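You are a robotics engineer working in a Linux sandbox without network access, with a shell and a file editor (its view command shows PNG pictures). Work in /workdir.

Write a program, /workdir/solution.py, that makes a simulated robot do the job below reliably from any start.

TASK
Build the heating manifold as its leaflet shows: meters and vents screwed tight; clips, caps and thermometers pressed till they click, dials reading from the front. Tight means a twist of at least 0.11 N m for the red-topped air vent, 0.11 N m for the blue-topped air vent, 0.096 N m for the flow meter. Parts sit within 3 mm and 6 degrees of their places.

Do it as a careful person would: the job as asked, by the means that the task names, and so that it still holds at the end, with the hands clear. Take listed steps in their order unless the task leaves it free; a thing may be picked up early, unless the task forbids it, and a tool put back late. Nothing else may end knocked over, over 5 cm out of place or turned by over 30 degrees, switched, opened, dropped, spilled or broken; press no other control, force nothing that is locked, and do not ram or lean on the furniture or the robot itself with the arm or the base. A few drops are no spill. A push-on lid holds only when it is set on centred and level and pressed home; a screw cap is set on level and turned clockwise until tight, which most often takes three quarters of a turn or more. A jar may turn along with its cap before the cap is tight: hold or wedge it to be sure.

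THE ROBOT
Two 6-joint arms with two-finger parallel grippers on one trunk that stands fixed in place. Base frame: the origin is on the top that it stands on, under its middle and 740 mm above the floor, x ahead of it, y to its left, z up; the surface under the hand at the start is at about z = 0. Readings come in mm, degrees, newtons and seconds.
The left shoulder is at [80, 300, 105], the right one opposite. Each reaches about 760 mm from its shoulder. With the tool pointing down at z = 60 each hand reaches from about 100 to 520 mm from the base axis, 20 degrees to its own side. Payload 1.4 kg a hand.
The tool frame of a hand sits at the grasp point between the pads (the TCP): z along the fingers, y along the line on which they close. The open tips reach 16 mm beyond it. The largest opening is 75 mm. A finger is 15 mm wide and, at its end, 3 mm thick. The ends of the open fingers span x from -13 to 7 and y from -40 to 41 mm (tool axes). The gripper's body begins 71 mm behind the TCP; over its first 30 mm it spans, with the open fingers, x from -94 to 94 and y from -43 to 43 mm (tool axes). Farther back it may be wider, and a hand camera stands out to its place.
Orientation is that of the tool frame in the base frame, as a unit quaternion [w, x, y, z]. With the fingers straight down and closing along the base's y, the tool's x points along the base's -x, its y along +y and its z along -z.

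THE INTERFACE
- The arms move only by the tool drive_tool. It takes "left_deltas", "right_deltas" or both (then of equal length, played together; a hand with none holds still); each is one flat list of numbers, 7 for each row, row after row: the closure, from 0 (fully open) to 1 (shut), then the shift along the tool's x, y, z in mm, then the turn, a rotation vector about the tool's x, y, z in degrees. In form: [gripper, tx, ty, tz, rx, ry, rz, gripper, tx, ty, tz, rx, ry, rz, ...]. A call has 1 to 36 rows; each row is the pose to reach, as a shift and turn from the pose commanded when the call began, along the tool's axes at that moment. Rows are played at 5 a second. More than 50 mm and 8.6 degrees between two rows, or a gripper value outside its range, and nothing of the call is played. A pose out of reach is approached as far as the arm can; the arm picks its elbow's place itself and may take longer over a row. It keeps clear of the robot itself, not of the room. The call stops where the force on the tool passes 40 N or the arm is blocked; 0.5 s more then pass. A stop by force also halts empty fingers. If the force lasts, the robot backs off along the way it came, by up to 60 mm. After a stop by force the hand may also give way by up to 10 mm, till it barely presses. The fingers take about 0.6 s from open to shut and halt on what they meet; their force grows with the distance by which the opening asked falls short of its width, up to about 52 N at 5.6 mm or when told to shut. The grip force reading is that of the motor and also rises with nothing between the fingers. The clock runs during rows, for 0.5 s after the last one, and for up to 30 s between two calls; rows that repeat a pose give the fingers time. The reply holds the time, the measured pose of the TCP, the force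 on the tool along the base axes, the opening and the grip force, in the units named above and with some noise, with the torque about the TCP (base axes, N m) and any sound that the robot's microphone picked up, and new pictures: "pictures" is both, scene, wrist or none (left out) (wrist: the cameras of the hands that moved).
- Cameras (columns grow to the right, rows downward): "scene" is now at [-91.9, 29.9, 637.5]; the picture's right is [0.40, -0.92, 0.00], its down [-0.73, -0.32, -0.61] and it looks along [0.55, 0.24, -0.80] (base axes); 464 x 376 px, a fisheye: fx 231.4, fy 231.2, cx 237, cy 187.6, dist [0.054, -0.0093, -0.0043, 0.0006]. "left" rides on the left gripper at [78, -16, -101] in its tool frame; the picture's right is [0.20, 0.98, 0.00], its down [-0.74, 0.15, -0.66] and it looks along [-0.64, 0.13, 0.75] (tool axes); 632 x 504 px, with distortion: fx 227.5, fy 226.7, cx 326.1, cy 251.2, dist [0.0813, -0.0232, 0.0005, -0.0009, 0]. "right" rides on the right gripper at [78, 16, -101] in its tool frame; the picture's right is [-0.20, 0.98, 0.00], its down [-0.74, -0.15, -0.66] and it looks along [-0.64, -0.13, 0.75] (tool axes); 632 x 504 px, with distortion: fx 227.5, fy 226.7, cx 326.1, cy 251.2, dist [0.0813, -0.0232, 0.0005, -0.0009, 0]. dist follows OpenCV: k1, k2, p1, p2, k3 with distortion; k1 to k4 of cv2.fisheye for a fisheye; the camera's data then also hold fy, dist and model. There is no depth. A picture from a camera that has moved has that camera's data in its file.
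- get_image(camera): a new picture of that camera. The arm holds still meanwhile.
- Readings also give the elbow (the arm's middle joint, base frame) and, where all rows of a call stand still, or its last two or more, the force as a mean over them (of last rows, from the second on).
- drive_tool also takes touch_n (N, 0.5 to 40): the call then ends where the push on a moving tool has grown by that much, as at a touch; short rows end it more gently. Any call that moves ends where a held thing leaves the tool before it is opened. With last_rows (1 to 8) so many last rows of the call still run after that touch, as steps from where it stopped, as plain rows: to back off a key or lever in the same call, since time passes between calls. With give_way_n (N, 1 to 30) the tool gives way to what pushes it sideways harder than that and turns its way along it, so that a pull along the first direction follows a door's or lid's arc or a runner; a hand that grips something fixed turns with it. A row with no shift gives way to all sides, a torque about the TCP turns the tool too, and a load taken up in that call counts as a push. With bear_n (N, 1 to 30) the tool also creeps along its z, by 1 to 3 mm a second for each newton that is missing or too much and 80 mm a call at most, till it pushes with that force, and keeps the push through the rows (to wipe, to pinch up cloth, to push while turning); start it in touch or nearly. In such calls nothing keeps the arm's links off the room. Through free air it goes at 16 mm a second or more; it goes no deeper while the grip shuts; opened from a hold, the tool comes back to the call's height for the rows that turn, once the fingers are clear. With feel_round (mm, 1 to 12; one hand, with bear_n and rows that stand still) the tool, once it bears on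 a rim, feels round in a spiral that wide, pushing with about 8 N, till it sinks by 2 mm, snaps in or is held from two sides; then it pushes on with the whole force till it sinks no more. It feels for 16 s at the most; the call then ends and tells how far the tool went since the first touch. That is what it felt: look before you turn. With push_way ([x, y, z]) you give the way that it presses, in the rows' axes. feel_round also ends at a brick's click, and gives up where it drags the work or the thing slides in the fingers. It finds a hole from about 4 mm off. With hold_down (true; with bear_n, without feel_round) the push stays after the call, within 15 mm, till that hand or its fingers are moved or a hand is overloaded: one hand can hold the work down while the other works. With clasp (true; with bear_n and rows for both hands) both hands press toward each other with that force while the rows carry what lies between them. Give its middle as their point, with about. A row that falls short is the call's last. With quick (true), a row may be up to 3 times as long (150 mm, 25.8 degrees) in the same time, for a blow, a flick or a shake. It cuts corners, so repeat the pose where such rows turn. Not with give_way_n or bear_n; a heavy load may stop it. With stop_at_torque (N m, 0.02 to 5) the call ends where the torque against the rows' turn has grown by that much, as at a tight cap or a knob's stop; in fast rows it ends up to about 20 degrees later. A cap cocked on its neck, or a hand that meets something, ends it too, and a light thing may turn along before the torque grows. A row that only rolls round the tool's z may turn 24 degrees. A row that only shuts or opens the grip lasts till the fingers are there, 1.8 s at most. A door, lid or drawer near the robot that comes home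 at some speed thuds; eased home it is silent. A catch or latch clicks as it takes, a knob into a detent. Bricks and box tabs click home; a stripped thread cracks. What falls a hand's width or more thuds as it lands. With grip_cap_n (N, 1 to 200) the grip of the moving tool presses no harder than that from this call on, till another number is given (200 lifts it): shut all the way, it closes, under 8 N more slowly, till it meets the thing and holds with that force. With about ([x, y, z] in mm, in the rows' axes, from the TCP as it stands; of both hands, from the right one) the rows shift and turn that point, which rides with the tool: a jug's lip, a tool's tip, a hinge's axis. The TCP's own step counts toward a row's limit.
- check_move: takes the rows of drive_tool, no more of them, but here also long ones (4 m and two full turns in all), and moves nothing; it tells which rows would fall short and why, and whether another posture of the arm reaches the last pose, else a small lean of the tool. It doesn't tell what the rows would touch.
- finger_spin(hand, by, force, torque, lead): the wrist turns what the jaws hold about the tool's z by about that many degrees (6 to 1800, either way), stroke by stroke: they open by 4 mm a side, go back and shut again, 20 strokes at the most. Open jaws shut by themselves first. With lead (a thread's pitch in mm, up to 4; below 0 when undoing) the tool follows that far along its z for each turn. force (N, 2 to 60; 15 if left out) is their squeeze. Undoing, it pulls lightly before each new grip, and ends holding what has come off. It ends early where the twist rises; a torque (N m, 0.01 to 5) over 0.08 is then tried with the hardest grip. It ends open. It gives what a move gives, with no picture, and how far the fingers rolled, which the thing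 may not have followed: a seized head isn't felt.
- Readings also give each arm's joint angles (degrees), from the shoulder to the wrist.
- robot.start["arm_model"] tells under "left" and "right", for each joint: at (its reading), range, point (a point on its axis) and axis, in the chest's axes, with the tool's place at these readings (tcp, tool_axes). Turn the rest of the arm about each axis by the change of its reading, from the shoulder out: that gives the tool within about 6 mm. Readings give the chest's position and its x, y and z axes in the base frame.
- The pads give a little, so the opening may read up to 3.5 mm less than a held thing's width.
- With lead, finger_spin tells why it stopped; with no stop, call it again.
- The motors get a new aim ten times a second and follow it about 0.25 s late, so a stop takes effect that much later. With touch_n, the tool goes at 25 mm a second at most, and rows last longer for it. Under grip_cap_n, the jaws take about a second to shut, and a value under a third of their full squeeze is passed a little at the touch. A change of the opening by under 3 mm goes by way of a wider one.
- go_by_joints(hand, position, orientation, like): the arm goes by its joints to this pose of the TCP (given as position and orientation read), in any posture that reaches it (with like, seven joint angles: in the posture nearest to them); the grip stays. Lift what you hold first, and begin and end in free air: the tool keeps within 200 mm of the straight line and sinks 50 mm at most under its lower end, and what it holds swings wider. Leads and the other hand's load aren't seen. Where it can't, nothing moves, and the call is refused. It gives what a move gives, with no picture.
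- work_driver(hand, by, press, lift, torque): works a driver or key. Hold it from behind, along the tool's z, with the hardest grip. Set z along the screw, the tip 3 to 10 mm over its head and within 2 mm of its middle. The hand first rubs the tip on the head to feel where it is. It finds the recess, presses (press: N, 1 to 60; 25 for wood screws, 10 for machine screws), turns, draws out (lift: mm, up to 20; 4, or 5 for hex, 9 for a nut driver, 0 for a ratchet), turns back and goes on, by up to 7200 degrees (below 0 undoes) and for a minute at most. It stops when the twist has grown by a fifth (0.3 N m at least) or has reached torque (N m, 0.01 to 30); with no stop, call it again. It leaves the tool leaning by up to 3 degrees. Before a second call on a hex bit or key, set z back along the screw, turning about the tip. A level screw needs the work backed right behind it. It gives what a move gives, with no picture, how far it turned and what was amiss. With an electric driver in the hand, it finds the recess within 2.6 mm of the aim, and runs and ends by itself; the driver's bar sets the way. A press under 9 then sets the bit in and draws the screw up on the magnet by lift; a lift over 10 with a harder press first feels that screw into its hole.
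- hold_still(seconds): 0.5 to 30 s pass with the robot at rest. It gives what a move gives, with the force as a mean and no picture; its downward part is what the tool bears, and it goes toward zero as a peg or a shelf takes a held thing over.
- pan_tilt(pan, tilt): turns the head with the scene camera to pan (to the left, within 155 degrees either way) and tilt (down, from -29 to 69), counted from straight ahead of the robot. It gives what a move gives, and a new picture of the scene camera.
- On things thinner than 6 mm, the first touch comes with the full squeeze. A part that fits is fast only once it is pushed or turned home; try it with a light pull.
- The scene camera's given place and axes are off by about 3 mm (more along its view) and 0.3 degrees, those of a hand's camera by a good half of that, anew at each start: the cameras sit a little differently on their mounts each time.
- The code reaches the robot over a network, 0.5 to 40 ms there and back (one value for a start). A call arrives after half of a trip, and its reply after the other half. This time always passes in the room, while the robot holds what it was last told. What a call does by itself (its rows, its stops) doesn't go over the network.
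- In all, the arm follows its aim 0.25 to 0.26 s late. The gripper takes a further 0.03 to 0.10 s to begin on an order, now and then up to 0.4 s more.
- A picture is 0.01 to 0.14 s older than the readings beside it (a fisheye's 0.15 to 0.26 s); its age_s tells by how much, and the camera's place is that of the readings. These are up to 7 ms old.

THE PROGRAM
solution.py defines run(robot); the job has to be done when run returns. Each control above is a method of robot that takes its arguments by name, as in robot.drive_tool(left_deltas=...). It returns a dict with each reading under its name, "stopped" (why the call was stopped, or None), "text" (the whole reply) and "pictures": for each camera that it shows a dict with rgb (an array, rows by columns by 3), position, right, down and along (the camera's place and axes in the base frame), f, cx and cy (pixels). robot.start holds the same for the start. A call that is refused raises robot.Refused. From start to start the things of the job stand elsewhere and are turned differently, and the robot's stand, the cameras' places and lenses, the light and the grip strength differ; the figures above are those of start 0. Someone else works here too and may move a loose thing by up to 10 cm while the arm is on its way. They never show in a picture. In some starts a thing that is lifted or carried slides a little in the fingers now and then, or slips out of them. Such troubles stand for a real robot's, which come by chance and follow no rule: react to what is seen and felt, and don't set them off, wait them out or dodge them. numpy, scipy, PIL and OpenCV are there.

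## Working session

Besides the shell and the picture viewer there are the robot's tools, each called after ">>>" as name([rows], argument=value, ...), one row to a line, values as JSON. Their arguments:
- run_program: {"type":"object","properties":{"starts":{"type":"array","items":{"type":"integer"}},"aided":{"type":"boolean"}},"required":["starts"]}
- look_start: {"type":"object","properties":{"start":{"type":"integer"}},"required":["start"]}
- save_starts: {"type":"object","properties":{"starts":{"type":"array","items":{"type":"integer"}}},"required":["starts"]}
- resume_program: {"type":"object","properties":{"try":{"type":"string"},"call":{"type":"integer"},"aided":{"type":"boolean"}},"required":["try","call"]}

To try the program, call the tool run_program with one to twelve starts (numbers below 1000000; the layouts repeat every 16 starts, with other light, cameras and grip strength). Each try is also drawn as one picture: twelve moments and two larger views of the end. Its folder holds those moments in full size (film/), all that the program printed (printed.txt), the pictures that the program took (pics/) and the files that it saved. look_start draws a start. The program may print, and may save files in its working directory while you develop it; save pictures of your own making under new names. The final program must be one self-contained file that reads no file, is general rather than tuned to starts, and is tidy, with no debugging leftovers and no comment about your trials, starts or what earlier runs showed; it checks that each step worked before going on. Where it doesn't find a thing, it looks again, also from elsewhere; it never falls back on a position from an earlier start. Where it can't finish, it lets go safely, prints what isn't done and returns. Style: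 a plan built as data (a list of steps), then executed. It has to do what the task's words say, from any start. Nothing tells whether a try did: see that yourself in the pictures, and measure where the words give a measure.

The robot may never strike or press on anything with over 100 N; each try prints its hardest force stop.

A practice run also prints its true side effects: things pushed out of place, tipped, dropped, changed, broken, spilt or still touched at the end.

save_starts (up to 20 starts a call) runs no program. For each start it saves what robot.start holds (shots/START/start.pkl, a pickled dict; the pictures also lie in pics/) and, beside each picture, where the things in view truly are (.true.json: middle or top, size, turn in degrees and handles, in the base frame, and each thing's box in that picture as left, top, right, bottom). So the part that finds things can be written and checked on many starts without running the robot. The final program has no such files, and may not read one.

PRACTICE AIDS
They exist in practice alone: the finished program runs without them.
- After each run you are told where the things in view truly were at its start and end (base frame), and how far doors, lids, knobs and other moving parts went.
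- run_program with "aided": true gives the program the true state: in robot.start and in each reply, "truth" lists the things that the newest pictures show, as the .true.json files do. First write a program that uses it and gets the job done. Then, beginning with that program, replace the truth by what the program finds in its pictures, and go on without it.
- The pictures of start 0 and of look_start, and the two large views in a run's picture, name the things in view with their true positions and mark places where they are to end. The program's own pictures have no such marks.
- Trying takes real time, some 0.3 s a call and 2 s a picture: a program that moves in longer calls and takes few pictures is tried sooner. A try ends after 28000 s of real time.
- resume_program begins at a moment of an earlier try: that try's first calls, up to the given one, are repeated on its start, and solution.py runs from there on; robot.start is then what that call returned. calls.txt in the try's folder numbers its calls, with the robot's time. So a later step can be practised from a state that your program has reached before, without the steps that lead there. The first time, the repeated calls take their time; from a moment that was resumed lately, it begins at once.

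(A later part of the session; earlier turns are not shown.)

```bash
cd /workdir && dev/mk.sh dev/aid.py dev/dbg.py dev/full.py && cat dev/aid.py dev/dbg.py dev/full.py dev/st.py && cat src/35_kinds.py src/30_models.py
```

```text
TRUE_KINDS={'red-ended manifold bar':RED_BAR,'blue-ended manifold bar':BLUE_BAR,'valve insert':INSERT,'bar clip':CLIP,'flow meter':METER,'valve cap':CAP,'red-topped air vent':RED_VENT,'blue-topped air vent':BLUE_VENT}
LY=[]
def true_world(W,U):
    m=np.array([t['centre'] for t in U if t['name']=='flow meter']);px,py=m[0,0]-65,m[:,1].max()+217
    bb=[t for t in U if 'manifold' in t['name'] and 40<t['centre'][2]<44][-1];LT=level_pose(*bb['centre'][:2],0,bb['yaw'])@pose((1.4,-80 if 'red' in bb['name'] else 0,0))
    W.plate=Thing(PLATE_SHAPE,level_pose(px,py,0,0));W.mark(W.plate,[.01]*3)
    W.trays=[Thing(tray_shape(300,230,BAR_HOLES),LT,holes=BAR_HOLES),Thing(tray_shape(280,250,PART_HOLES),level_pose(px+30,py-310,0,0),holes=PART_HOLES)]
    for t in W.trays: W.mark(t,[3,3,1])
    for k,x in ((RED_DIAL,50),(BLUE_DIAL,-50)): W.parts.append(Thing(k.shape,LT@level_pose(x,-78,5,-90),k))
    for t in U:
        k=TRUE_KINDS.get(t['name'])
        if not k: continue
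        if t.get('tilt'):
            T=level_pose(*t['centre'][:2],0,t['yaw'])@k.rests[1];LY.append(t)
        else:
            T=level_pose(*t['centre'][:2],t['foot_top_z'][0],t['yaw'])
            if 'manifold' in t['name']: T=T@pose((1.4,0,0))
        W.parts.append(Thing(k.shape,T,k))
    X,Y=np.meshgrid(*[np.arange(n)*CELL+c for n,c in zip(CELLS,CORNER)],indexing='ij')
    C=W.clutter
    C[(X>px+185)&(Y>py-210)&(Y<py+222)]=400;C[X>715]=400;C[(X>320)&(Y<py-485)]=100
    C[np.hypot(X,Y)<45]=600
    for s in (-1,1): C[np.hypot(X-60,Y-300*s)<60]=160
import pickle, os, sys, time, io, glob
np.set_printoptions(suppress=True,precision=2,linewidth=200)
class Tap:
    def __init__(s,r,n=0):
        s.r=r;s.start=r.start;s.Refused=r.Refused;s.n=n;s.log=[];s.truth={};s.t=0;s.pics=0
        s.see(r.start)
    def see(s,r):
        if 'time' in r: s.t=r['time']
        if r.get('truth'): s.last_truth=r['truth']
    def __getattr__(s,name):
        if name in ("last_truth","G"): raise AttributeError(name)
        f=getattr(s.r,name)
        def call(**k):
            r=f(**k);s.n+=1;s.see(r)
            s.log.append((s.n,name,k,{a:b for a,b in r.items() if a!='pictures'}))
            extra=[l for l in r['text'].split('\n') if l and not any(l.startswith(p) for p in ('time','left_','right_','chest','head pan','left joints','right joints','truth','stop','heard: snap'))]
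            if (extra or r['stopped']) and name not in('get_image','pan_tilt'): trace('  #',(r['stopped'] or '').replace('; the commanded pose is now the measured one','')[:110],' / '.join(extra)[:160])
            return r
        return call
TAP=[None];TR=open('trace.txt','w')
def trace(*a):
    def f(x):
        if isinstance(x,(float,np.floating)): return '%.2f'%x
        if isinstance(x,np.ndarray): return '['+' '.join('%.1f'%v for v in x.ravel())+']'
        return str(x)
    print(TAP[0].n if TAP[0] else '',*map(f,a),file=TR,flush=True)
_G=globals()
def _statics():
    d={}
    for k in KINDS:
        d['k'+k.name]=k;d['s'+k.name]=k.shape
        for i,g in enumerate(k.grips): d['g%s%d'%(k.name,i)]=g
    for n,v in list(_G.items()):
        if isinstance(v,type) and v.__module__==Thing.__module__: d['c'+n]=v
    for i,st in enumerate(PLAN): d['step%d'%i]=st
    d['plate']=PLATE_SHAPE;d['robot']=TAP[0]
    for s in (-1,1): d['f%d'%s]=FINGER_SHAPES[s]
    d['palm']=PALM_SHAPE
    return d
def _blank(c): return c.__new__(c)
def dump(o,path):
    ids={id(v):k for k,v in _statics().items() if v is not None};ids[id(_blank)]='blank'
    class P(pickle.Pickler):
        def persistent_id(s,x): return ids.get(id(x))
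    P(open(path,'wb')).dump(o)
def undump(path):
    d=_statics()
    class U(pickle.Unpickler):
        def persistent_load(s,k): return d[k]
    import gzip
    return U((gzip.open if path.endswith('.gz') else open)(path,'rb')).load()
def checkpoint(H):
    import gzip,shutil
    dump(H,'state.tmp')
    with open('state.tmp','rb') as a,gzip.open('state_%d.pkl.gz'%TAP[0].n,'wb',1) as b: shutil.copyfileobj(a,b)
    os.remove('state.tmp');trace('checkpoint')
def save_log():
    pickle.dump(TAP[0].log,open('log.pkl','wb'))
def snap(name,pic,bodies,others=()):
    os.makedirs('snaps',exist_ok=True)
    import copy
    p=copy.copy(pic);p.smooth=None
    dump((p,[(b.shape,b.pose,b.held) for b in bodies],[(b.shape,b.pose,b.held) for b in others]),'snaps/%04d_%s.pkl'%(TAP[0].n,name))
def survey_truth(start):
    d=glob.glob('/workdir/runs/00[89]_start%d'%(start%16))[0];L=pickle.load(open(d+'/log.pkl','rb'));st=pickle.load(open(d+'/start.pkl','rb'))
    U=[]
    for r in [st]+L:
        for t in r.get('truth',[]):
            if not any(u['name']==t['name'] and norm(np.array(u['centre'])-t['centre'])<9 for u in U): U.append(t)
    return U
def start_number(): return int(os.getcwd().split('start')[-1])
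def keep_views(search):
    if os.environ.get('NOKEEP'): return
    os.makedirs('views',exist_ok=True)
    import copy
    out=[]
    for v in search.views:
        p=copy.copy(v.picture);p.smooth=None;out.append((p,[(b.shape,b.pose,b.held) for b in v.robot]))
    W=search.world
    dump((out,W),'views/%04d.pkl'%TAP[0].n)
_trace=trace
def trace(*a):
    if a and a[0]=='offer':
        if a[3]>.3 and (a[3]<.55 or a[2][1]<.5): _trace('   offer',a[1].kind.name,a[1].middle.round(),'' if a[1].upright else 'lying',a[2][1],a[3],'ACC' if a[3]+a[2][1]>a[2][0] else '')
    else: _trace(*a)
def true_error(H,part,seat):
    """truth of the nearest like thing, relative to the seat (in the true plate's frame)"""
    T=TAP[0]
    if not hasattr(T,'last_truth') or 'last_truth' not in T.__dict__: return ''
    if 'G' not in T.__dict__:
        m=np.array([t['centre'] for t in survey_truth(start_number()) if t['name']=='flow meter'])
        T.G=H.world.plate.pose@inv(level_pose(m[0,0]-65,m[:,1].max()+217,0,0))
    key={'thermometer':'thermometer'}.get(part.kind.name.split()[-1],part.kind.name.split()[-1])
    c=[t for t in T.last_truth if key in t['name'] and norm(apply(T.G,t['centre'])-part.middle)<30]
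    if not c: return 'T?'
    t=c[0];p=apply(T.G,t['centre'])-apply(seat,part.kind.middle*[1,1,0])
    return 'T[%.0f %.0f %.0f yaw %.0f tilt %s]'%(p[0],p[1],t.get('foot_top_z',[t['centre'][2]])[0]-seat[2,3],wrap(t['yaw']+heading(T.G[:,0])-heading(seat[:,0])),t.get('tilt'))
_run=run
_co=Fitter.carry_out
def _carry(self,step):
    trace('####',PLAN.index(step),step,'t=%d'%TAP[0].t)
    _co(self,step);checkpoint(self)
Fitter.carry_out=_carry
def run(robot):
    TAP[0]=Tap(robot)
    try: _run(TAP[0])
    except Exception:
        import traceback;trace('CRASH',traceback.format_exc());raise
    finally:
        import resource;trace('END t=%d cpu=%d mem=%d'%(TAP[0].t,time.process_time(),resource.getrusage(0).ru_maxrss//1024));save_log()
import sys,glob,re,numpy as np,collections
np.set_printoptions(suppress=True,precision=2,linewidth=170)
D=collections.defaultdict(list)
def nums(s): return [float(x) for x in re.findall(r'-?\d+\.?\d*',s)]
for a in sys.argv[1:]:
  for f in sorted(glob.glob('/workdir/runs/%s/trace.txt'%a)):
    kind=step=None;last=None;nsp=0;turned=False
    for l in open(f):
        w=l.split()
        if len(w)<2: continue
        if w[1]=='####': step=' '.join(l.split(' on the')[0].split()[-1:]);turned=False
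        if w[1]=='==': kind=l.split('[')[0].split()[-1];nsp=0
        body=l.split(w[1],1)[1].split('T[')[0]
        if w[1]=='spot': D['spot%d'%min(nsp,1),kind].append(nums(body)[:1]);nsp+=1
        if w[1]=='shut': D['width',kind].append(nums(body)[:1])
        if w[1]=='gauge': D['gauge',kind].append([max(nums(body.split(']')[0]))/10]+list(np.abs(nums(body.split(']')[1]))))
        if w[1]=='confirm':
            n=nums(body);D['conf'+'T'*turned,step].append([n[0],np.hypot(n[1],n[2]),n[3],np.hypot(n[4],n[5]),n[6]])
        if w[1]=='press': n=nums(body);D['press'+('S' if 'snap' in l else ''),step].append([n[0],np.hypot(n[1],n[2]),n[3]])
        if w[1]=='sink' and w[2]=='1': D['stall',step].append([nums(body)[3]])
        if w[1]=='turning': D['span',step].append(nums(body));turned=True
        if w[1]=='turn':
            n=nums(body)
            if w[4]=='False': D['idle',step].append([n[2],np.hypot(n[3],n[4])])
            elif last and last[4]=='True' : D['test',step].append([n[0],n[1],n[2]])
        last=w if w[1]=='turn' else (last if w[1]=='#' else None)
for k in sorted(D):
    v=np.array(D[k]);print('%-7s %-11s n=%3d'%(*k,len(v)),'min',v.min(0),'med',np.median(v,0),'max',v.max(0))


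# ---------------------------------------------------------------------------
# Kinds of parts: how each may rest and be gripped
# ---------------------------------------------------------------------------

TILTS = np.arange(-105, 106, 7.5)
SIDEWAYS = np.array([-105, -90, -75, 60, 75, 90, 105])


def about_z(angle):
    return pose(axes=rot(EZ * angle))


def resting(height, turn=(0, 0, 0), middle=0.0):
    """A part's pose over a point of a level surface; the point of its axis at middle is at that height."""
    return pose(EZ * height, rot(turn)) @ pose(-EZ * middle)


class Grip:
    """A way to hold a part: the fingertips at a point of it, turned about its axis and tilted."""

    def __init__(self, point, width, spin, tilt, depth, cost):
        self.point, self.width, self.tilt, self.depth = np.array(point, float), width, tilt, depth
        self.frame = pose(point, rot(EZ * spin) @ rot(-EY * tilt) @ DOWN) @ pose(-EZ * depth)
        self.cost = cost + ((tilt - 12) / 25) ** 2


def grips(point, width, spins=(0,), tilts=TILTS, depth=8.0, cost=0.0):
    return [Grip(point, width, spin, tilt, depth, cost) for spin in spins for tilt in tilts]


def shallow_grips(point, width):
    """Grips for a lying part whose fingertips keep well off the table."""
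    return grips(point, width, tilts=SIDEWAYS, depth=12, cost=2)


class Kind:
    """A kind of part, of which the kit has count. It looks the same at so many turns about its z, sinks so far
    into a tray's hole, and is spotted by its signs: a point of it for each telling material. It is plainly
    there where a picture shows the share plain of its edges."""

    def __init__(self, name, count, shape, turns, signs, holds, rests=(), sink=0.0, load=0.0, plain=0.52):
        self.name, self.count, self.shape, self.signs = name, count, shape, signs
        self.grips, self.sink, self.load, self.plain = holds, sink, load, plain
        self.turns = np.array([about_z(360 * i / turns) for i in range(turns)])
        self.round = turns > 2
        self.rests = [np.eye(4), *rests]
        self.outline = Body(shape, np.eye(4)).edges(EZ * 1e3)[0]
        self.middle = (self.outline.min(0) + self.outline.max(0)) / 2
        self.radius = norm(self.outline - self.middle).max()
        self.hull = self.outline[np.unique(np.round(self.outline / 5), axis=0, return_index=True)[1]]


def bar_kind(name, colour):
    holds = grips((0, 0, 36), 32, (0, 180), np.arange(-15, 23, 7.5), 3)
    return Kind(name, 1, bar_shape(colour), 1, {colour: (-143, 0, 38)}, holds, sink=12, load=0.5, plain=0.38)


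def vent_kind(name, colour):
    holds = grips((0, 0, 37), 27) + grips((0, 0, 44), 27, cost=0.5) + shallow_grips((0, 0, 37), 27)
    signs = {colour: (0, 0, 53), BRASS: (0, 0, 32)}
    return Kind(name, 1, vent_shape(colour), 24, signs, holds, [resting(13.9, (0, 90, 0), 30)], 8)


def dial_kind(name, colour):
    holds = grips((0, 0, 27), 40, np.arange(0, 360, 15), np.arange(-45, 61, 15))
    return Kind(name, 1, dial_shape(colour), 1, {colour: (0, 0, 28)}, holds, sink=12)


RED_BAR, BLUE_BAR = bar_kind("red bar", RED), bar_kind("blue bar", BLUE)
RED_VENT, BLUE_VENT = vent_kind("red vent", RED), vent_kind("blue vent", BLUE)
RED_DIAL, BLUE_DIAL = dial_kind("red thermometer", RED), dial_kind("blue thermometer", BLUE)
CLIP = Kind("clip", 4, clip_shape(), 2, {BLACK: (0, 0, 35)},
            grips((0, 0, 33), 45, depth=3) + grips((0, 0, 42), 45, cost=1) + grips((0, 20, 36), 18, (90, 270), cost=6),
            [resting(22.4, (90, 0, 0), 25), resting(9, (0, 90, 0), 25), resting(24.8, (180, 0, 0), 25)])
METER = Kind("flow meter", 3, METER_SHAPE, 24, {RED: (0, 0, 21)},
             grips((0, 0, 21), 21, depth=9) + grips((0, 0, 42), 13, cost=1.5) + shallow_grips((0, 0, 21), 21),
             [resting(10.7, (0, 95, 0), 27.4)], 8)
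INSERT = Kind("valve insert", 3, INSERT_SHAPE, 24, {BRASS: (0, 0, 15)}, grips((0, 0, 18), 19, depth=12),
              [resting(9.5, (0, 81, 0), 11.3)], 11.3)
CAP = Kind("valve cap", 3, CAP_SHAPE, 24, {BLUE: (0, 0, 17)},
           grips((0, 0, 17), 32, depth=9) + shallow_grips((0, 0, 17), 32),
           [resting(16, (0, 90, 0), 15), resting(15, (180, 0, 0), 15)])
BARS, VENTS, DIALS = [RED_BAR, BLUE_BAR], [RED_VENT, BLUE_VENT], [RED_DIAL, BLUE_DIAL]
KINDS = [*BARS, CLIP, METER, INSERT, CAP, *VENTS, *DIALS]


# ---------------------------------------------------------------------------
# The kit and the hand, as shapes with their origin at the foot
# ---------------------------------------------------------------------------

PLATE_SIZE, PLATE_TOP, TRAY_TOP, DIAL_TOP = (190, 290), 7.8, 17.0, 33.0


def plate_shape():
    solids = [box((-95, 95), (-145, 145), (0, 7.8), SLATE, 5.1), box((-92.6, -79.4), (-55, 55), (7.8, 8), WHITE)]
    for y in (-85, 85):
        solids.append(box((-77.6, 77.6), (y - 13.8, y + 13.8), (7.8, 19.5), STEEL, 3.5))
    for x, colour in ((48, RED), (-48, BLUE)):
        solids.append(box((x - 12, x + 12), (108, 138), (7.8, 8), colour))
        for side in (-1, 1):
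            solids.append(Lathe([(17.3, 7.8, WHITE), (17.3, 22.5, WHITE), (14, 20.5, WHITE), (14, 7.8, WHITE)],
                                (x, side * 50, 0)))
            solids.append(box((x - 16.6, x + 16.6), (side * 76.3, side * 93.7), (19.5, 30), BLACK))
            solids += [box((x + a * 16.8, x + a * 25.1), (side * 85 + b * 11.7, side * 85 + b * 13.8),
                           (19.5, 29.4), STEEL, 2) for a in (-1, 1) for b in (-1, 1)]
    return solids


def tray_shape(length, width, holes):
    xs, ys = (-length / 2, length / 2), (-width / 2, width / 2)
    solids = [box(xs, ys, (TRAY_TOP - 0.1, TRAY_TOP), WOOD, 6.1), box(xs, ys, (0, TRAY_TOP - 0.1), BARK, 6.1)]
    return solids + [Lathe([(r, TRAY_TOP + 0.05, BARK), (0, TRAY_TOP + 0.05, BARK)], (x, y, 0))
                     for x, y, r in holes]


def tube(outer, inner, low, high, x, floor=51.1):
    return Lathe([(outer, low, BRASS), (outer, high, BRASS), (inner, high, BRASS), (inner, floor, BRASS),
                  (0, floor, BRASS)], (x, 0, 0))


def bar_shape(colour):
    solids = [beam((-104.5, 104.5), 16, 35, 2.5, STEEL), beam((-136.4, -105), 16, 35, 2.5, BRASS),
              beam((105, 136.4), 16, 35, 2.5, BRASS), beam((-139, -136.4), 16, 35, 2.5, colour),
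              Lathe([(16.7, 139, colour), (16.7, 147.5, colour), (0, 147.5, colour)], (0, 0, 35), -EX),
              Lathe([(12.5, 136.4, BRASS), (12.5, 144.7, BRASS), (0, 144.7, BRASS)], (0, 0, 35), EX),
              box((-55, 55), (-16.2, -15), (28, 42), colour), tube(8.6, 6, 51, 74, -121), tube(10.3, 7.3, 51, 61, 121)]
    for x in (-50, 0, 50):
        solids.append(Lathe([(0, 0, BRASS), (11, 0, BRASS), (11, 19, BRASS)], (x, 0, 0)))
        if colour == RED:
            solids.append(tube(12, 8.3, 51, 61, x))
        else:
            solids += [Lathe([(16, 51, BRASS), (16, 57, BRASS), (12.6, 57, BRASS)], (x, 0, 0)), tube(12.6, 9, 57, 66, x)]
    return solids


def clip_shape():
    bridge = [(x, side * y, z) for x in (-9, 9) for side in (-1, 1) for y, z in ((22.4, 44.7), (19.2, 49.8))]
    return [Hull(bridge, BLACK)] + [box((-9, 9), (side * 17.8, side * 22.4), (0, 44.7), BLACK) for side in (-1, 1)]


def vent_shape(colour):
    return [Lathe([(0, 0, BRASS), (5.5, 0, BRASS), (5.5, 8, BRASS), (9.4, 8, BRASS), (9.4, 14.6, BRASS),
                   (13.9, 17.6, BRASS), (13.9, 48, BRASS), (12.3, 49.2, colour), (12.3, 51.7, colour),
                   (4.4, 51.7, colour), (4.4, 58.7, colour), (0, 58.7, colour)])]


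def dial_shape(colour):
    return [Lathe([(0, 0, BRASS), (4.5, 0, BRASS), (4.5, 21, colour), (19.9, 21, colour), (19.9, DIAL_TOP, colour),
                   (17.5, DIAL_TOP, WHITE), (0, DIAL_TOP, WHITE)])]


METER_SHAPE = [Lathe([(0, 0, BRASS), (6.7, 0, BRASS), (6.7, 7.8, BRASS), (9.8, 7.8, BRASS), (9.8, 14.4, RED),
                      (10.8, 14.4, RED), (10.8, 27.5, RED), (6.6, 27.5, WHITE), (6.6, 54.6, WHITE), (5.5, 57.1, WHITE),
                      (0, 57.1, WHITE)])]
INSERT_SHAPE = [Lathe([(0, 0, BRASS), (7.6, 0, BRASS), (7.6, 10.9, BRASS), (9.2, 10.9, BRASS), (9.2, 22.3, BRASS),
                       (4, 22.3, STEEL), (1.7, 23, STEEL), (1.7, 28.4, STEEL), (0, 28.4, STEEL)])]
CAP_SHAPE = [Lathe([(0, 0, BLUE), (16, 0, BLUE), (16, 24.9, BLUE), (13.6, 29.7, BLUE), (0, 29.7, BLUE)])]

# Holes in the trays: x, y and radius.
BAR_HOLES = [(x, y, 12.5) for x in (-50, 0, 50) for y in (0, 80)] + [(x, -78, 5.5) for x in (-50, 50)]
PART_HOLES = [(x, y, 8.4) for x in (-30, 35) for y in (93, 31, -31)] + [(x, -93, 6.5) for x in (35, 102)]
PLATE_SHAPE = plate_shape()
TRAYS = [((300, 230), BAR_HOLES), ((280, 250), PART_HOLES)]

# A finger by its sections: z, the x of its back edge, and the y of its inner and outer face.
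FINGER = np.array([(16, -4, 0, 2.8), (-15, -31, 0.3, 8), (-38, -52, 1.6, 16), (-62, -94, 3, 24), (-75, -94, 3, 24)])
FINGER_FRONT = 6.7


def finger_shape(side):
    corners = [[(x, side * y, z) for x in (back, FINGER_FRONT) for y in (inner, outer)]
               for z, back, inner, outer in FINGER]
    return [Hull(a + b, HAND) for a, b in zip(corners, corners[1:])]


FINGER_SHAPES = {side: finger_shape(side) for side in (-1, 1)}
PALM_SHAPE = [box((-94, 8), (-45, 45), (-105, -70), HAND), Lathe([(32, -200, HAND), (32, -105, HAND)], (-44, 0, 0))]
```

>>> run_program(starts=[45,46,34,35,36], aided=true)

```text
start 45: the program ran to its end; ended at 1174 s after 500 calls; force stops 0; side effects: none; picture: runs/023_start45/film.png
truly, at the start (base frame, mm): red-ended manifold bar middle [352.0, 608.0, 42.0], turned -5.0 degrees; blue-ended manifold bar middle [345.0, 528.0, 42.0], turned -5.0 degrees; valve insert middle [558.0, -101.0, 15.0], turned -33.0 degrees; valve insert middle [155.0, 62.0, 15.0], turned -94.0 degrees; valve insert middle [378.0, 57.0, 15.0], turned 116.0 degrees; bar clip middle [265.0, 13.0, 42.0], turned -90.0 degrees; bar clip middle [265.0, -49.0, 42.0], turned -90.0 degrees; bar clip middle [284.0, -125.0, 42.0], turned -93.0 degrees; bar clip middle [265.0, -173.0, 42.0], turned -90.0 degrees; flow meter middle [400.0, 13.0, 38.0], turned -90.0 degrees; flow meter middle [400.0, -49.0, 38.0], turned -90.0 degrees; flow meter middle [400.0, -111.0, 38.0], turned -90.0 degrees; valve cap middle [467.0, 13.0, 32.0], turned -90.0 degrees; valve cap middle [467.0, -49.0, 32.0], turned -90.0 degrees; valve cap middle [467.0, -111.0, 32.0], turned -90.0 degrees; red-topped air vent middle [106.0, -161.0, 30.0], turned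 -140.0 degrees
truly, at the end (base frame, mm): red-ended manifold bar middle [383.0, 232.0, 49.0], turned -90.0 degrees; blue-ended manifold bar middle [287.0, 231.0, 49.0], turned -90.0 degrees; valve insert middle [155.0, 62.0, 15.0], turned -94.0 degrees; bar clip middle [383.0, 315.0, 45.0], turned -90.0 degrees; bar clip middle [383.0, 145.0, 45.0], turned -90.0 degrees; bar clip middle [287.0, 315.0, 45.0], turned -90.0 degrees; bar clip middle [287.0, 145.0, 45.0], turned -90.0 degrees; flow meter middle [383.0, 230.0, 94.0], turned -75.0 degrees; flow meter middle [383.0, 280.0, 94.0], turned -1.0 degrees; flow meter middle [496.0, 221.0, 11.0], turned -86.0 degrees; valve cap middle [467.0, 13.0, 32.0], turned -90.0 degrees; valve cap middle [467.0, -49.0, 32.0], turned -90.0 degrees; valve cap middle [467.0, -111.0, 32.0], turned -90.0 degrees; red-topped air vent middle [106.0, -161.0, 30.0], turned -140.0 degrees; blue-topped air vent middle [685.0, -142.0, 30.0], turned -117.0 degrees; dial thermometer middle [389.0, 446.0, 22.0], turned -95.0 degrees
flow meter on the red bar, screwed tight: the flow meter has not stayed in its place
flow meter on the red bar, screwed tight: no flow meter is within reach
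flow meter on the red bar, screwed tight: no flow meter is within reach
flow meter on the red bar, screwed tight: no flow meter is within reach
flow meter on the red bar, screwed tight: no flow meter is within reach
flow meter on the red bar, screwed tight: no flow meter is within reach
flow meter on the red bar, screwed tight: no flow meter is to be found
flow meter on the red bar, screwed tight: no flow meter is to be found
flow meter on the red bar, screwed tight: no flow meter is to be found
flow meter on the red bar, screwed tight: no flow meter is to be found
Stopping: it did not work in several attempts
Not done: flow meter on the red bar, screwed tight
Not done: valve insert on the blue bar, set in
Not done: valve insert on the blue bar, set in
Not done: valve insert on the blue bar, set in
Not done: valve cap on the blue bar, pressed till it clicks
Not done: valve cap on the blue bar, pressed till it clicks
Not done: valve cap on the blue bar, pressed till it clicks
Not done: red vent on the red bar, screwed tight
Not done: blue vent on the blue bar, screwed tight
Not done: red thermometer on the red bar, pressed till it clicks
Not done: blue thermometer on the blue bar, pressed till it clicks

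start 46: the program ran to its end; ended at 1438 s after 694 calls; force stops 0; side effects: none; picture: runs/023_start46/film.png
truly, at the start (base frame, mm): red-ended manifold bar middle [336.0, 511.0, 42.0], turned 2.0 degrees; blue-ended manifold bar middle [339.0, 431.0, 42.0], turned 2.0 degrees; valve insert middle [161.0, -243.0, 15.0], turned 172.0 degrees; valve insert middle [335.0, -149.0, 20.0], turned -90.0 degrees; valve insert middle [372.0, -321.0, 15.0], turned 176.0 degrees; bar clip middle [265.0, -87.0, 42.0], turned -90.0 degrees; bar clip middle [265.0, -149.0, 42.0], turned -90.0 degrees; bar clip middle [265.0, -211.0, 42.0], turned -90.0 degrees; bar clip middle [265.0, -273.0, 42.0], turned -90.0 degrees; flow meter middle [400.0, -87.0, 38.0], turned -90.0 degrees; flow meter middle [400.0, -149.0, 38.0], turned -90.0 degrees; flow meter middle [400.0, -211.0, 38.0], turned -90.0 degrees; valve cap middle [467.0, -87.0, 32.0], turned -90.0 degrees; valve cap middle [467.0, -149.0, 32.0], turned -90.0 degrees; valve cap middle [485.0, -214.0, 32.0], turned -1.0 degrees; red-topped air vent middle [260.0, -350.0, 30.0], turned -81.0 degrees
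truly, at the end (base frame, mm): red-ended manifold bar middle [383.0, 131.0, 49.0], turned -90.0 degrees; blue-ended manifold bar middle [287.0, 131.0, 49.0], turned -90.0 degrees; bar clip middle [383.0, 215.0, 45.0], turned 90.0 degrees; bar clip middle [383.0, 45.0, 45.0], turned -90.0 degrees; bar clip middle [287.0, 215.0, 45.0], turned -90.0 degrees; bar clip middle [287.0, 45.0, 45.0], turned -90.0 degrees; flow meter middle [383.0, 129.0, 94.0], turned -120.0 degrees; flow meter middle [383.0, 179.0, 94.0], turned -90.0 degrees; flow meter middle [383.0, 79.0, 94.0], turned -15.0 degrees; valve cap middle [287.0, 80.0, 84.0], turned -60.0 degrees; valve cap middle [287.0, 180.0, 84.0], turned -45.0 degrees; valve cap middle [287.0, 130.0, 84.0], turned 74.0 degrees; red-topped air vent middle [382.0, 8.0, 95.0], turned 23.0 degrees; blue-topped air vent middle [286.0, 9.0, 95.0], turned 5.0 degrees; dial thermometer middle [383.0, 250.0, 83.0], turned -88.0 degrees; dial thermometer middle [288.0, 251.0, 83.0], turned -90.0 degrees
The manifold is built.

start 34: the program ran to its end; ended at 1356 s after 657 calls; force stops 0; side effects: none; picture: runs/023_start34/film.png
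truly, at the start (base frame, mm): red-ended manifold bar middle [349.0, 306.0, 42.0], turned 2.0 degrees; blue-ended manifold bar middle [351.0, 226.0, 42.0], turned 2.0 degrees; valve insert middle [166.0, -218.0, 15.0], turned -180.0 degrees; valve insert middle [196.0, -306.0, 15.0], turned -34.0 degrees; valve insert middle [162.0, -443.0, 15.0], turned -163.0 degrees; bar clip middle [265.0, -287.0, 42.0], turned -90.0 degrees; bar clip middle [265.0, -349.0, 42.0], turned -90.0 degrees; bar clip middle [265.0, -411.0, 42.0], turned -90.0 degrees; bar clip middle [245.0, -478.0, 42.0], turned -121.0 degrees; flow meter middle [400.0, -287.0, 38.0], turned -90.0 degrees; flow meter middle [400.0, -349.0, 38.0], turned -90.0 degrees; flow meter middle [400.0, -411.0, 38.0], turned -90.0 degrees; valve cap middle [467.0, -287.0, 32.0], turned -90.0 degrees; valve cap middle [448.0, -348.0, 32.0], turned -17.0 degrees; valve cap middle [467.0, -411.0, 32.0], turned -90.0 degrees; red-topped air vent middle [115.0, -520.0, 30.0], turned 68.0 degrees
truly, at the end (base frame, mm): red-ended manifold bar middle [383.0, -69.0, 49.0], turned -90.0 degrees; blue-ended manifold bar middle [287.0, -69.0, 49.0], turned -90.0 degrees; bar clip middle [287.0, -155.0, 45.0], turned -90.0 degrees; bar clip middle [287.0, 15.0, 45.0], turned 89.0 degrees; bar clip middle [383.0, 15.0, 45.0], turned 90.0 degrees; bar clip middle [383.0, -155.0, 45.0], turned 90.0 degrees; flow meter middle [383.0, -70.0, 94.0], turned -120.0 degrees; flow meter middle [383.0, -120.0, 94.0], turned -75.0 degrees; flow meter middle [383.0, -20.0, 94.0], turned -1.0 degrees; valve cap middle [287.0, -120.0, 84.0], turned -46.0 degrees; valve cap middle [287.0, -20.0, 84.0], turned 73.0 degrees;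 valve cap middle [287.0, -70.0, 84.0], turned -15.0 degrees; red-topped air vent middle [382.0, -191.0, 95.0], turned -173.0 degrees; blue-topped air vent middle [286.0, -191.0, 95.0], turned -18.0 degrees; dial thermometer middle [384.0, 51.0, 83.0], turned -89.0 degrees; dial thermometer middle [288.0, 51.0, 83.0], turned -89.0 degrees
valve insert on the blue bar, set in: the valve insert is not where it was seen
red thermometer on the red bar, pressed till it clicks: the red thermometer has shifted
The manifold is built.

start 35: the program ran to its end; ended at 1065 s after 334 calls; force stops 0; side effects: none; picture: runs/023_start35/film.png
truly, at the start (base frame, mm): red-ended manifold bar middle [394.0, 466.0, 37.0], turned 9.0 degrees; blue-ended manifold bar middle [357.0, 327.0, 42.0], turned -3.0 degrees; valve insert middle [203.0, -42.0, 15.0], turned -44.0 degrees; valve insert middle [289.0, -424.0, 15.0], turned 85.0 degrees; valve insert middle [602.0, -415.0, 15.0], turned -136.0 degrees; bar clip middle [265.0, -187.0, 42.0], turned -90.0 degrees; bar clip middle [285.0, -237.0, 42.0], turned -95.0 degrees; bar clip middle [265.0, -311.0, 42.0], turned -90.0 degrees; bar clip middle [280.0, -359.0, 42.0], turned -52.0 degrees; flow meter middle [400.0, -187.0, 38.0], turned -90.0 degrees; flow meter middle [400.0, -249.0, 38.0], turned -90.0 degrees; flow meter middle [400.0, -311.0, 38.0], turned -90.0 degrees; valve cap middle [467.0, -187.0, 32.0], turned -90.0 degrees; valve cap middle [467.0, -249.0, 32.0], turned -90.0 degrees; valve cap middle [467.0, -311.0, 32.0], turned -90.0 degrees; red-topped air vent middle [154.0, -229.0, 30.0], turned -178.0 degrees
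truly, at the end (base frame, mm): red-ended manifold bar middle [343.0, 496.0, 17.0], turned 12.0 degrees; blue-ended manifold bar middle [357.0, 327.0, 42.0], turned -3.0 degrees; valve insert middle [289.0, -424.0, 15.0], turned 85.0 degrees; bar clip middle [263.0, -188.0, 42.0], turned -90.0 degrees; bar clip middle [283.0, -238.0, 42.0], turned -95.0 degrees; bar clip middle [263.0, -312.0, 42.0], turned -90.0 degrees; bar clip middle [279.0, -360.0, 42.0], turned -52.0 degrees; flow meter middle [360.0, -190.0, 28.0], turned -90.0 degrees; flow meter middle [398.0, -250.0, 38.0], turned -91.0 degrees; flow meter middle [398.0, -312.0, 38.0], turned -90.0 degrees; red-topped air vent middle [154.0, -229.0, 30.0], turned -178.0 degrees; dial thermometer middle [404.0, 246.0, 22.0], turned -93.0 degrees; dial thermometer middle [305.0, 252.0, 22.0], turned -93.0 degrees; folded red t-shirt middle [114.0, -789.0, 29.0], turned -89.0 degrees; folded red t-shirt middle [131.0, -784.0, 9.0], turned -91.0 degrees; manifold bar board middle [359.0, 327.0, 9.0], turned -93.0 degrees
red bar on the plate, set in: the arm was stopped on its way
red bar on the plate, set in: no red bar is to be found
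red bar on the plate, set in: the red bar is not where it was seen
red bar on the plate, set in: no red bar is to be found
red bar on the plate, set in: the red bar is not where it was seen
red bar on the plate, set in: no red bar is to be found
red bar on the plate, set in: no red bar is to be found
red bar on the plate, set in: no red bar is to be found
red bar on the plate, set in: no red bar is to be found
red bar on the plate, set in: no red bar is to be found
Stopping: it did not work in several attempts
Not done: red bar on the plate, set in
Not done: blue bar on the plate, set in
Not done: clip on the plate, pressed till it clicks
Not done: clip on the plate, pressed till it clicks
Not done: clip on the plate, pressed till it clicks
Not done: clip on the plate, pressed till it clicks
Not done: flow meter on the red bar, screwed tight
Not done: flow meter on the red bar, screwed tight
Not done: flow meter on the red bar, screwed tight
Not done: valve insert on the blue bar, set in
Not done: valve insert on the blue bar, set in
Not done: valve insert on the blue bar, set in
Not done: valve cap on the blue bar, pressed till it clicks
Not done: valve cap on the blue bar, pressed till it clicks
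Not done: valve cap on the blue bar, pressed till it clicks
Not done: red vent on the red bar, screwed tight
Not done: blue vent on the blue bar, screwed tight
Not done: red thermometer on the red bar, pressed till it clicks
Not done: blue thermometer on the blue bar, pressed till it clicks

start 36: the program ran to its end; ended at 1325 s after 637 calls; force stops 0; side effects: none; picture: runs/023_start36/film.png
truly, at the start (base frame, mm): red-ended manifold bar middle [356.0, 479.0, 42.0], turned -1.0 degrees; blue-ended manifold bar middle [355.0, 399.0, 42.0], turned -1.0 degrees; valve insert middle [200.0, -175.0, 15.0], turned 146.0 degrees; valve insert middle [279.0, -414.0, 15.0], turned 89.0 degrees; valve insert middle [186.0, 5.0, 15.0], turned -109.0 degrees; bar clip middle [276.0, -129.0, 42.0], turned 164.0 degrees; bar clip middle [265.0, -199.0, 42.0], turned -90.0 degrees; bar clip middle [265.0, -261.0, 42.0], turned -90.0 degrees; bar clip middle [265.0, -323.0, 42.0], turned -90.0 degrees; flow meter middle [400.0, -137.0, 38.0], turned -90.0 degrees; flow meter middle [400.0, -199.0, 38.0], turned -90.0 degrees; flow meter middle [400.0, -261.0, 38.0], turned -90.0 degrees; valve cap middle [485.0, -131.0, 32.0], turned -94.0 degrees; valve cap middle [467.0, -199.0, 32.0], turned -90.0 degrees; valve cap middle [467.0, -261.0, 32.0], turned -90.0 degrees; red-topped air vent middle [483.0, -58.0, 30.0], turned 158.0 degrees
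truly, at the end (base frame, mm): red-ended manifold bar middle [383.0, 81.0, 49.0], turned -90.0 degrees; blue-ended manifold bar middle [287.0, 81.0, 49.0], turned -90.0 degrees; bar clip middle [383.0, 165.0, 45.0], turned 90.0 degrees; bar clip middle [383.0, -5.0, 45.0], turned -90.0 degrees; bar clip middle [287.0, 165.0, 45.0], turned -91.0 degrees; bar clip middle [287.0, -5.0, 45.0], turned 90.0 degrees; flow meter middle [383.0, 130.0, 94.0], turned -76.0 degrees; flow meter middle [383.0, 80.0, 94.0], turned -31.0 degrees; flow meter middle [383.0, 30.0, 94.0], turned -76.0 degrees; valve cap middle [287.0, 30.0, 84.0], turned -64.0 degrees; valve cap middle [287.0, 80.0, 84.0], turned -89.0 degrees; valve cap middle [287.0, 130.0, 84.0], turned -29.0 degrees; red-topped air vent middle [382.0, -41.0, 95.0], turned 173.0 degrees; blue-topped air vent middle [286.0, -41.0, 95.0], turned 67.0 degrees; dial thermometer middle [384.0, 201.0, 83.0], turned -89.0 degrees; dial thermometer middle [288.0, 201.0, 83.0], turned -89.0 degrees
valve cap on the blue bar, pressed till it clicks: the valve cap is not where it was seen
The manifold is built.
```

```bash
cd /workdir && head -40 runs/023_start35/trace.txt | cut -c1-220; ls runs/023_start35 runs/023_start35/snaps | head -40
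```

```text
26    offer valve insert [608.0 -414.0 10.0] lying 0.71 0.47 ACC
26    offer valve insert [603.0 -413.0 14.0]  0.63 0.55 ACC
26    offer valve insert [603.0 -413.0 14.0]  0.65 0.54 ACC
26    offer valve insert [603.0 -413.0 14.0]  0.64 0.54 ACC
26 #### 0 red bar on the plate, set in t=64
26 == red bar [388.6 467.2 37.0] left 22.50 4.37 True
28 spot 0.46 [2.0 0.1 0.0 0.0 0.0 -0.1]
29 came [0.7 -1.4 1.5 0.1 0.3 -0.2]
30 spot 0.42 [-1.3 -0.0 0.0 0.0 0.0 0.1]
31 shut 33.80 [-0.8 -1.3 2.0 0.1 0.3 -0.2]
33   # stopped in row 8 (left hand): the held thing left the tool 
33 TROUBLE the arm was stopped on its way
35 hunt ['red bar'] left [321.1 389.2 141.3] 0
37 hunt ['red bar'] left [274.0 385.7 155.2] 2
39 hunt ['red bar'] left [329.3 -59.7 163.2] 1
41 hunt ['red bar'] left [589.8 315.7 142.3] 1
43 hunt ['red bar'] right [261.9 -358.0 187.5] 2
46 hunt ['red bar'] right [560.8 -232.0 155.8] 2
48 hunt ['red bar'] right [71.6 -94.8 168.0] 2
50 hunt ['red bar'] left [406.5 599.6 163.0] 1
53 hunt ['red bar'] left [181.0 137.2 163.1] 1
56 hunt ['red bar'] left [18.6 545.6 174.9] 1
59 hunt ['red bar'] left [379.0 -87.8 200.6] 1
62 hunt ['red bar'] left [322.3 285.6 145.3] 1
64 hunt ['red bar'] right [242.9 -456.2 153.9] 1
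67 hunt ['red bar'] right [223.1 -749.1 184.4] 1
69 TROUBLE no red bar is to be found
71 hunt ['red bar'] left [321.1 389.2 141.3] 1
74 hunt ['red bar'] left [371.7 308.9 184.3] 0
76 hunt ['red bar'] left [329.3 -59.7 163.2] 0
78 hunt ['red bar'] right [264.5 -318.4 165.9] 0
81 hunt ['red bar'] right [560.8 -232.0 155.8] 0
83 hunt ['red bar'] left [458.7 588.7 182.2] 0
86 hunt ['red bar'] left [589.8 315.7 142.3] 1
88 hunt ['red bar'] left [116.4 103.9 161.2] 1
90 hunt ['red bar'] left [81.0 -145.6 211.4] 1
92 hunt ['red bar'] left [305.8 361.9 160.6] 1
94 == red bar [336.1 493.8 37.0] left 15.00 5.00 True
96 spot 0.27 [4.4 1.6 0.0 0.0 0.0 0.1]
96 TROUBLE the red bar is not where it was seen
runs/023_start35:
calls.txt
film
film.png
log.pkl
pics
printed.txt
snaps
solution.py
trace.txt
views

runs/023_start35/snaps:
0028_spot.pkl
0030_spot.pkl
0096_spot.pkl
0162_spot.pkl
```

```bash
cd /workdir && awk '/#### 8 /,0' runs/023_start45/trace.txt | head -70 | cut -c1-200
```

```text
287 #### 8 flow meter on the red bar, screwed tight t=602
287 == flow meter [398.6 -116.9 37.5] left 30.00 6.09 True
289 spot 0.76 [1.3 -0.6 0.0 0.0 0.0 0.0]
290 came [-1.4 1.2 -1.6 0.1 0.1 0.0]
291 spot 0.59 [-0.1 0.0 0.0 0.0 0.0 0.0]
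292 shut 20.50 [-1.4 0.4 -0.7 -0.1 0.1 -0.0]
295 gauge [6.0] [-1.1 -0.0 2.1 -0.0 -1.5 0.0]
296 came [1.6 -0.6 0.8 -0.3 -0.2 -0.1]
297 came [-0.5 0.6 -2.2 0.0 0.2 0.3]
298 came [0.9 -0.5 0.3 0.1 -0.2 -0.3]
299 sink 0 [-1.9 0.2 6.5 -0.1 0.3 -0.1]
300 press 5.00 [-2.2 0.9 6.1 -0.1 0.2 0.0] 
304 confirm 0.14 [0.2 -0.6 1.1 0.2 0.2 0.0] T?
306 confirm 0.09 [0.7 -0.7 1.5 -0.2 0.5 0.0] T?
308 confirm 0.20 [-0.5 -1.0 -0.9 -0.5 -0.3 -0.0] T?
308 TROUBLE the flow meter has not stayed in its place
310 confirm 0.24 [-1.5 0.5 -0.6 -0.4 -0.3 -0.0] T?
312 confirm 0.09 [0.7 -0.4 1.3 -0.8 0.3 0.0] T?
314 confirm 0.28 [-2.3 1.0 -1.6 0.4 -0.9 -0.0] T?
316 TROUBLE no flow meter is within reach
319 hunt ['flow meter'] left [440.9 230.3 171.3] 1
321 TROUBLE no flow meter is within reach
323 TROUBLE no flow meter is within reach
325 hunt ['flow meter'] left [440.9 230.3 171.3] 2
327 hunt ['flow meter'] left [415.1 145.4 188.1] 2
329 hunt ['flow meter'] right [57.1 -648.1 194.6] 2
332 hunt ['flow meter'] right [236.9 -215.1 153.1] 1
334    offer flow meter [495.0 215.0 11.0] lying 0.51 0.32 
334 hunt ['flow meter'] left [133.1 788.4 179.6] 1
337 hunt ['flow meter'] left [462.9 403.9 188.2] 1
339 TROUBLE no flow meter is within reach
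341 hunt ['flow meter'] left [440.9 230.3 171.3] 2
343 hunt ['flow meter'] left [415.1 145.4 188.1] 2
345 hunt ['flow meter'] right [57.1 -648.1 194.6] 2
348 hunt ['flow meter'] left [462.9 403.9 188.2] 1
351 hunt ['flow meter'] left [133.1 788.4 179.6] 1
353 hunt ['flow meter'] left [116.7 104.1 161.2] 1
355 hunt ['flow meter'] left [379.3 -87.6 200.6] 1
357 hunt ['flow meter'] left [150.1 -138.5 148.8] 1
359 TROUBLE no flow meter is within reach
362 hunt ['flow meter'] left [439.5 165.4 148.7] 0
364 hunt ['flow meter'] left [496.1 579.2 190.9] 1
366 hunt ['flow meter'] right [63.7 -629.7 157.5] 1
369 hunt ['flow meter'] right [421.6 12.2 217.7] 1
371 hunt ['flow meter'] right [567.9 -220.4 195.8] 1
373 hunt ['flow meter'] left [133.1 788.4 179.6] 1
376 hunt ['flow meter'] left [457.1 693.9 181.8] 1
378 hunt ['flow meter'] left [140.2 60.0 141.2] 1
380 hunt ['flow meter'] left [364.4 328.3 194.3] 1
382 hunt ['flow meter'] left [519.3 498.7 179.5] 1
384 hunt ['flow meter'] left [459.0 588.9 182.2] 1
386 hunt ['flow meter'] left [150.1 -138.5 148.8] 1
388 hunt ['flow meter'] right [195.4 -656.6 173.3] 3
391 hunt ['flow meter'] right [567.9 -220.4 195.8] 2
393 TROUBLE no flow meter is to be found
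395 hunt ['flow meter'] left [440.9 230.3 171.3] 1
398 hunt ['flow meter'] right [140.5 -607.9 184.1] 1
401 hunt ['flow meter'] right [44.4 -713.5 180.9] 1
403 hunt ['flow meter'] right [457.1 93.9 181.8] 1
406 hunt ['flow meter'] right [375.6 -90.2 144.2] 1
408 hunt ['flow meter'] left [462.9 403.9 188.2] 1
411 hunt ['flow meter'] left [457.1 693.9 181.8] 1
413 hunt ['flow meter'] left [66.2 791.8 154.5] 1
415 hunt ['flow meter'] left [232.2 165.7 192.1] 1
418 hunt ['flow meter'] left [150.1 -138.5 148.8] 1
420 hunt ['flow meter'] left [519.3 498.7 179.5] 1
422 hunt ['flow meter'] right [561.1 -231.8 155.8] 1
425 hunt ['flow meter'] right [231.9 -356.6 140.7] 1
427 hunt ['flow meter'] right [227.3 -656.7 157.6] 1
429 TROUBLE no flow meter is to be found
```

View /workdir/runs/023_start35/film.png

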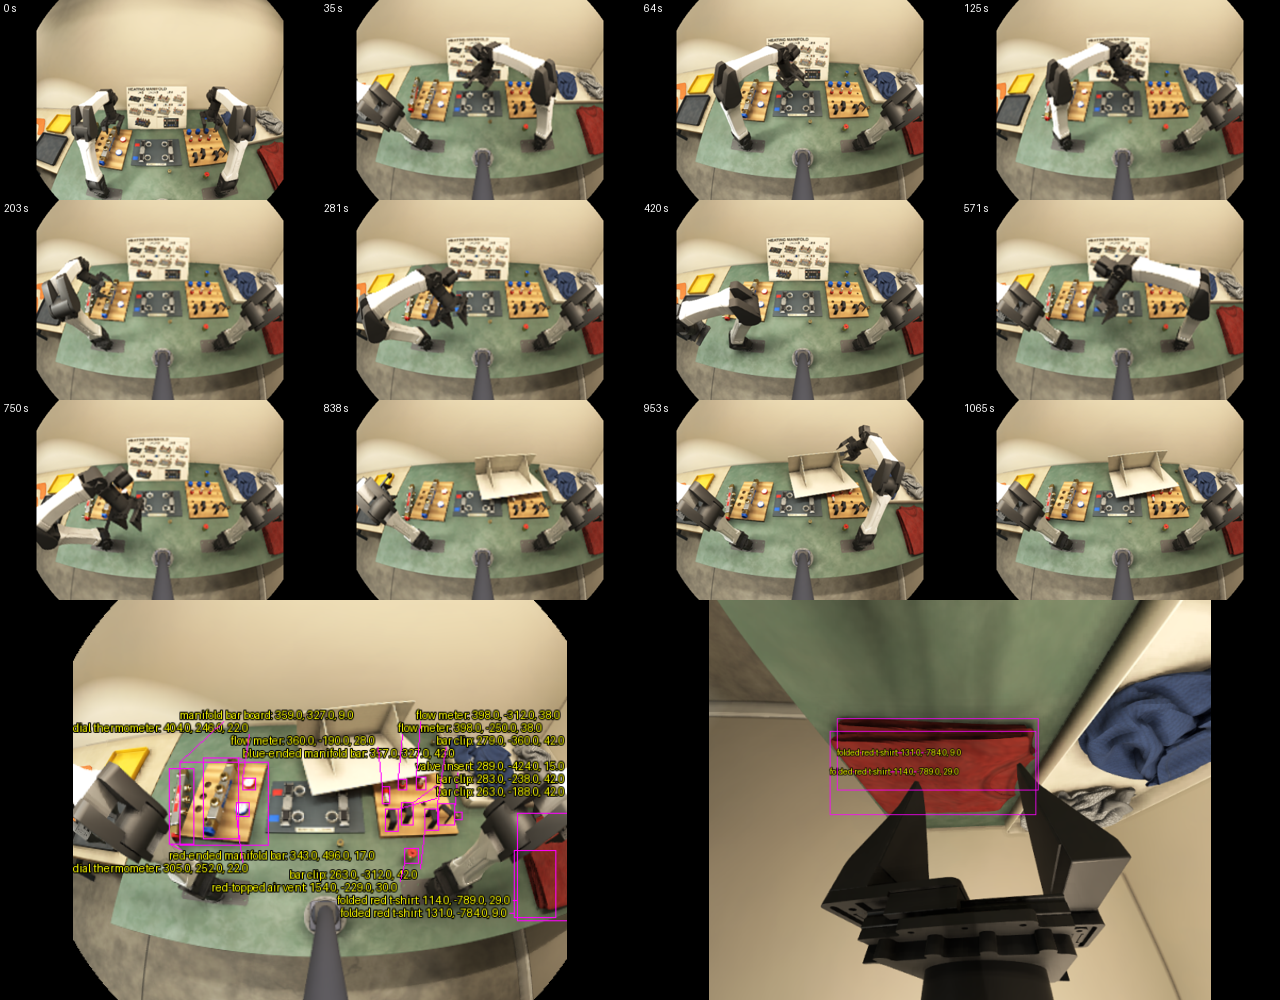

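```bash
cd /workdir && export OMP_NUM_THREADS=1 && cat dev/snapv.py dev/pl.py dev/lib.py | head -120; sed -n 296,304p runs/023_start45/calls.txt | cut -c1-200; ls runs/023_start45/snaps | awk '$0>"0285" && $0<"0320"' | tr '\n' ' '
```

```text
from lib import *
os.chdir('/workdir/tmp');exec(open('/workdir/dev/dbg.py').read());os.chdir('/workdir')
def loadsnap(f):
    p,B,O=undump(f);p.smooth=cv2.GaussianBlur(p.rgb.astype(np.float32),(0,0),0.6)
    return p,[Body(*b) for b in B],[Body(*b) for b in O]
def tile(f,size=330,raw=False):
    p,B,O=loadsnap(f);px=np.clip(p.project(B[0].edges(p.pose[:3,3])[0]),0,p.size);c=(px.min(0)+px.max(0))/2;h=max(np.ptp(px,axis=0).max()/2+18,45)
    sc=size/2/h
    im=overlay(p,[] if raw else B,O,sc,(c[0]-h,c[1]-h,c[0]+h,c[1]+h),flip=True)
    return cv2.resize(im,(size,size))
if __name__=='__main__':
    fs=[f for a in sys.argv[1:] for f in sorted(glob.glob(a))]
    sheet([tile(f) for f in fs],4,labels=[os.path.basename(f)[:-4] for f in fs])
from snapv import *
import lib
lib.trace=lambda *a:None
def state(d,n=None):
    fs=sorted(glob.glob('/workdir/runs/%s/state_*.gz'%d),key=lambda f:int(f.split('_')[-1].split('.')[0]))
    return undump(fs[-1] if n is None else [f for f in fs if int(f.split('_')[-1].split('.')[0])<=n][-1])
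def why(arm,room,kind,frame,rise,grips=None):
    for g in (grips or kind.grips):
        fr=frame@kind.turns@g.frame
        st=np.stack([fr,raised(fr,rise/2),raised(fr,rise),withdrawn(arm,fr,rise)],1)
        ang,sp=arm.model.reach(st);m=hand_margins(arm,room,st,g.width+PLAY).min(1);ok=sp.min(1)
        i=np.argmax(np.minimum(ok,3)*100+np.minimum(m,[1,2,6]).sum(1))
        if ok[i]>-3: print(arm.side,g.point,g.tilt,'spare',sp[i].round(),'margins',m[i].round())
def roommap(W,out='/workdir/tmp/a.png'):
    h=W.heights();im=cv2.applyColorMap(np.uint8(np.clip(h*2,0,255)),cv2.COLORMAP_TURBO)[::-1,::-1][60:480].copy();cv2.imwrite(out,im)
import glob,pickle,sys,time,json,os
for _f in sorted(glob.glob('/workdir/src/*.py')):
    exec(compile(open(_f).read(),_f,'exec'))
np.set_printoptions(suppress=True,precision=2,linewidth=170)
def pic_of(r):
    return Picture(list(r['pictures'].values())[0])
def overlay(pic,bodies,others=(),sc=2,crop=None,allpts=False,flip=False):
    im=cv2.resize(pic.rgb[:,:,::-1].copy(),None,fx=sc,fy=sc,interpolation=cv2.INTER_CUBIC)
    if bodies:
        e=Edges(pic,bodies,others)
        if len(e.points):
            e.search(3,2);t,_=e.match(np.zeros(len(e.points)),0.8)
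            for p,n,ok in zip(e.pixels,e.normals,t>0.3):
                a=(p+.5)*sc-.5;d=n[::-1]*[1,-1]*(1.0 if sc<3 else 2)
                cv2.line(im,tuple(((a-d)*16).astype(int)),tuple(((a+d)*16).astype(int)),(0,255,0) if ok else (255,0,255),1,cv2.LINE_AA,4)
    if crop is not None:
        x0,y0,x1,y1=[int(v*sc) for v in crop]
        im=cv2.copyMakeBorder(im,600,600,600,600,0)[y0+600:y1+600,x0+600:x1+600]
    return im[::-1,::-1].copy() if flip else im.copy()
def sheet(ims,cols,out='/workdir/tmp/a.png',labels=None):
    h=max(i.shape[0] for i in ims);w=max(i.shape[1] for i in ims)
    ims=[np.pad(i,((0,h-i.shape[0]),(0,w-i.shape[1]),(0,0))) for i in ims]
    for i,l in zip(ims,labels or []): cv2.putText(i,str(l),(4,16),0,0.5,(0,255,255),1,cv2.LINE_AA)
    while len(ims)%cols: ims.append(ims[0]*0)
    cv2.imwrite(out,np.vstack([np.hstack(ims[i:i+cols]) for i in range(0,len(ims),cols)]))
def rect(p,F,xs,ys,plane,sc=5,gamma=1,lines=()):
    X,Y=np.meshgrid(np.arange(xs[0],xs[1],1/sc),np.arange(ys[1],ys[0],-1/sc))
    pts=plane(X,Y);px=p.project(apply(F,pts.reshape(-1,3))).reshape(X.shape+(2,)).astype(np.float32)
    im=cv2.remap((255*(p.rgb[:,:,::-1]/255.)**gamma).astype(np.uint8),px,None,cv2.INTER_CUBIC)
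    for x in range(int(np.ceil(xs[0]/10))*10,xs[1],10):
        u=int((x-xs[0])*sc);cv2.line(im,(u,0),(u,im.shape[0] if x==0 else 8),(255,0,255),1);cv2.putText(im,str(x),(u+2,16),0,.33,(255,0,0),1)
        for y in range(int(np.ceil(ys[0]/10))*10,ys[1],10): cv2.circle(im,(u,int((ys[1]-y)*sc)),1,(0,0,255),-1)
    for y in range(int(np.ceil(ys[0]/10))*10,ys[1],10):
        v=int((ys[1]-y)*sc);cv2.line(im,(0,v),(im.shape[1] if y==0 else 10,v),(255,0,255),1);cv2.putText(im,str(y),(12,v+4),0,.33,(255,0,0),1)
    return im
296 620.9 s drive_tool
297 622.2 s drive_tool
298 623.6 s drive_tool
299 625.1 s drive_tool
300 626.2 s drive_tool
301 627.2 s drive_tool
302 628.3 s drive_tool
303 630.3 s drive_tool
304 630.3 s get_image
0287_confirm.pkl 0289_spot.pkl 0291_spot.pkl 0295_gauge.pkl 0304_confirm.pkl 0306_confirm.pkl 0308_confirm.pkl 0310_confirm.pkl 0312_confirm.pkl 0314_confirm.pkl 
```

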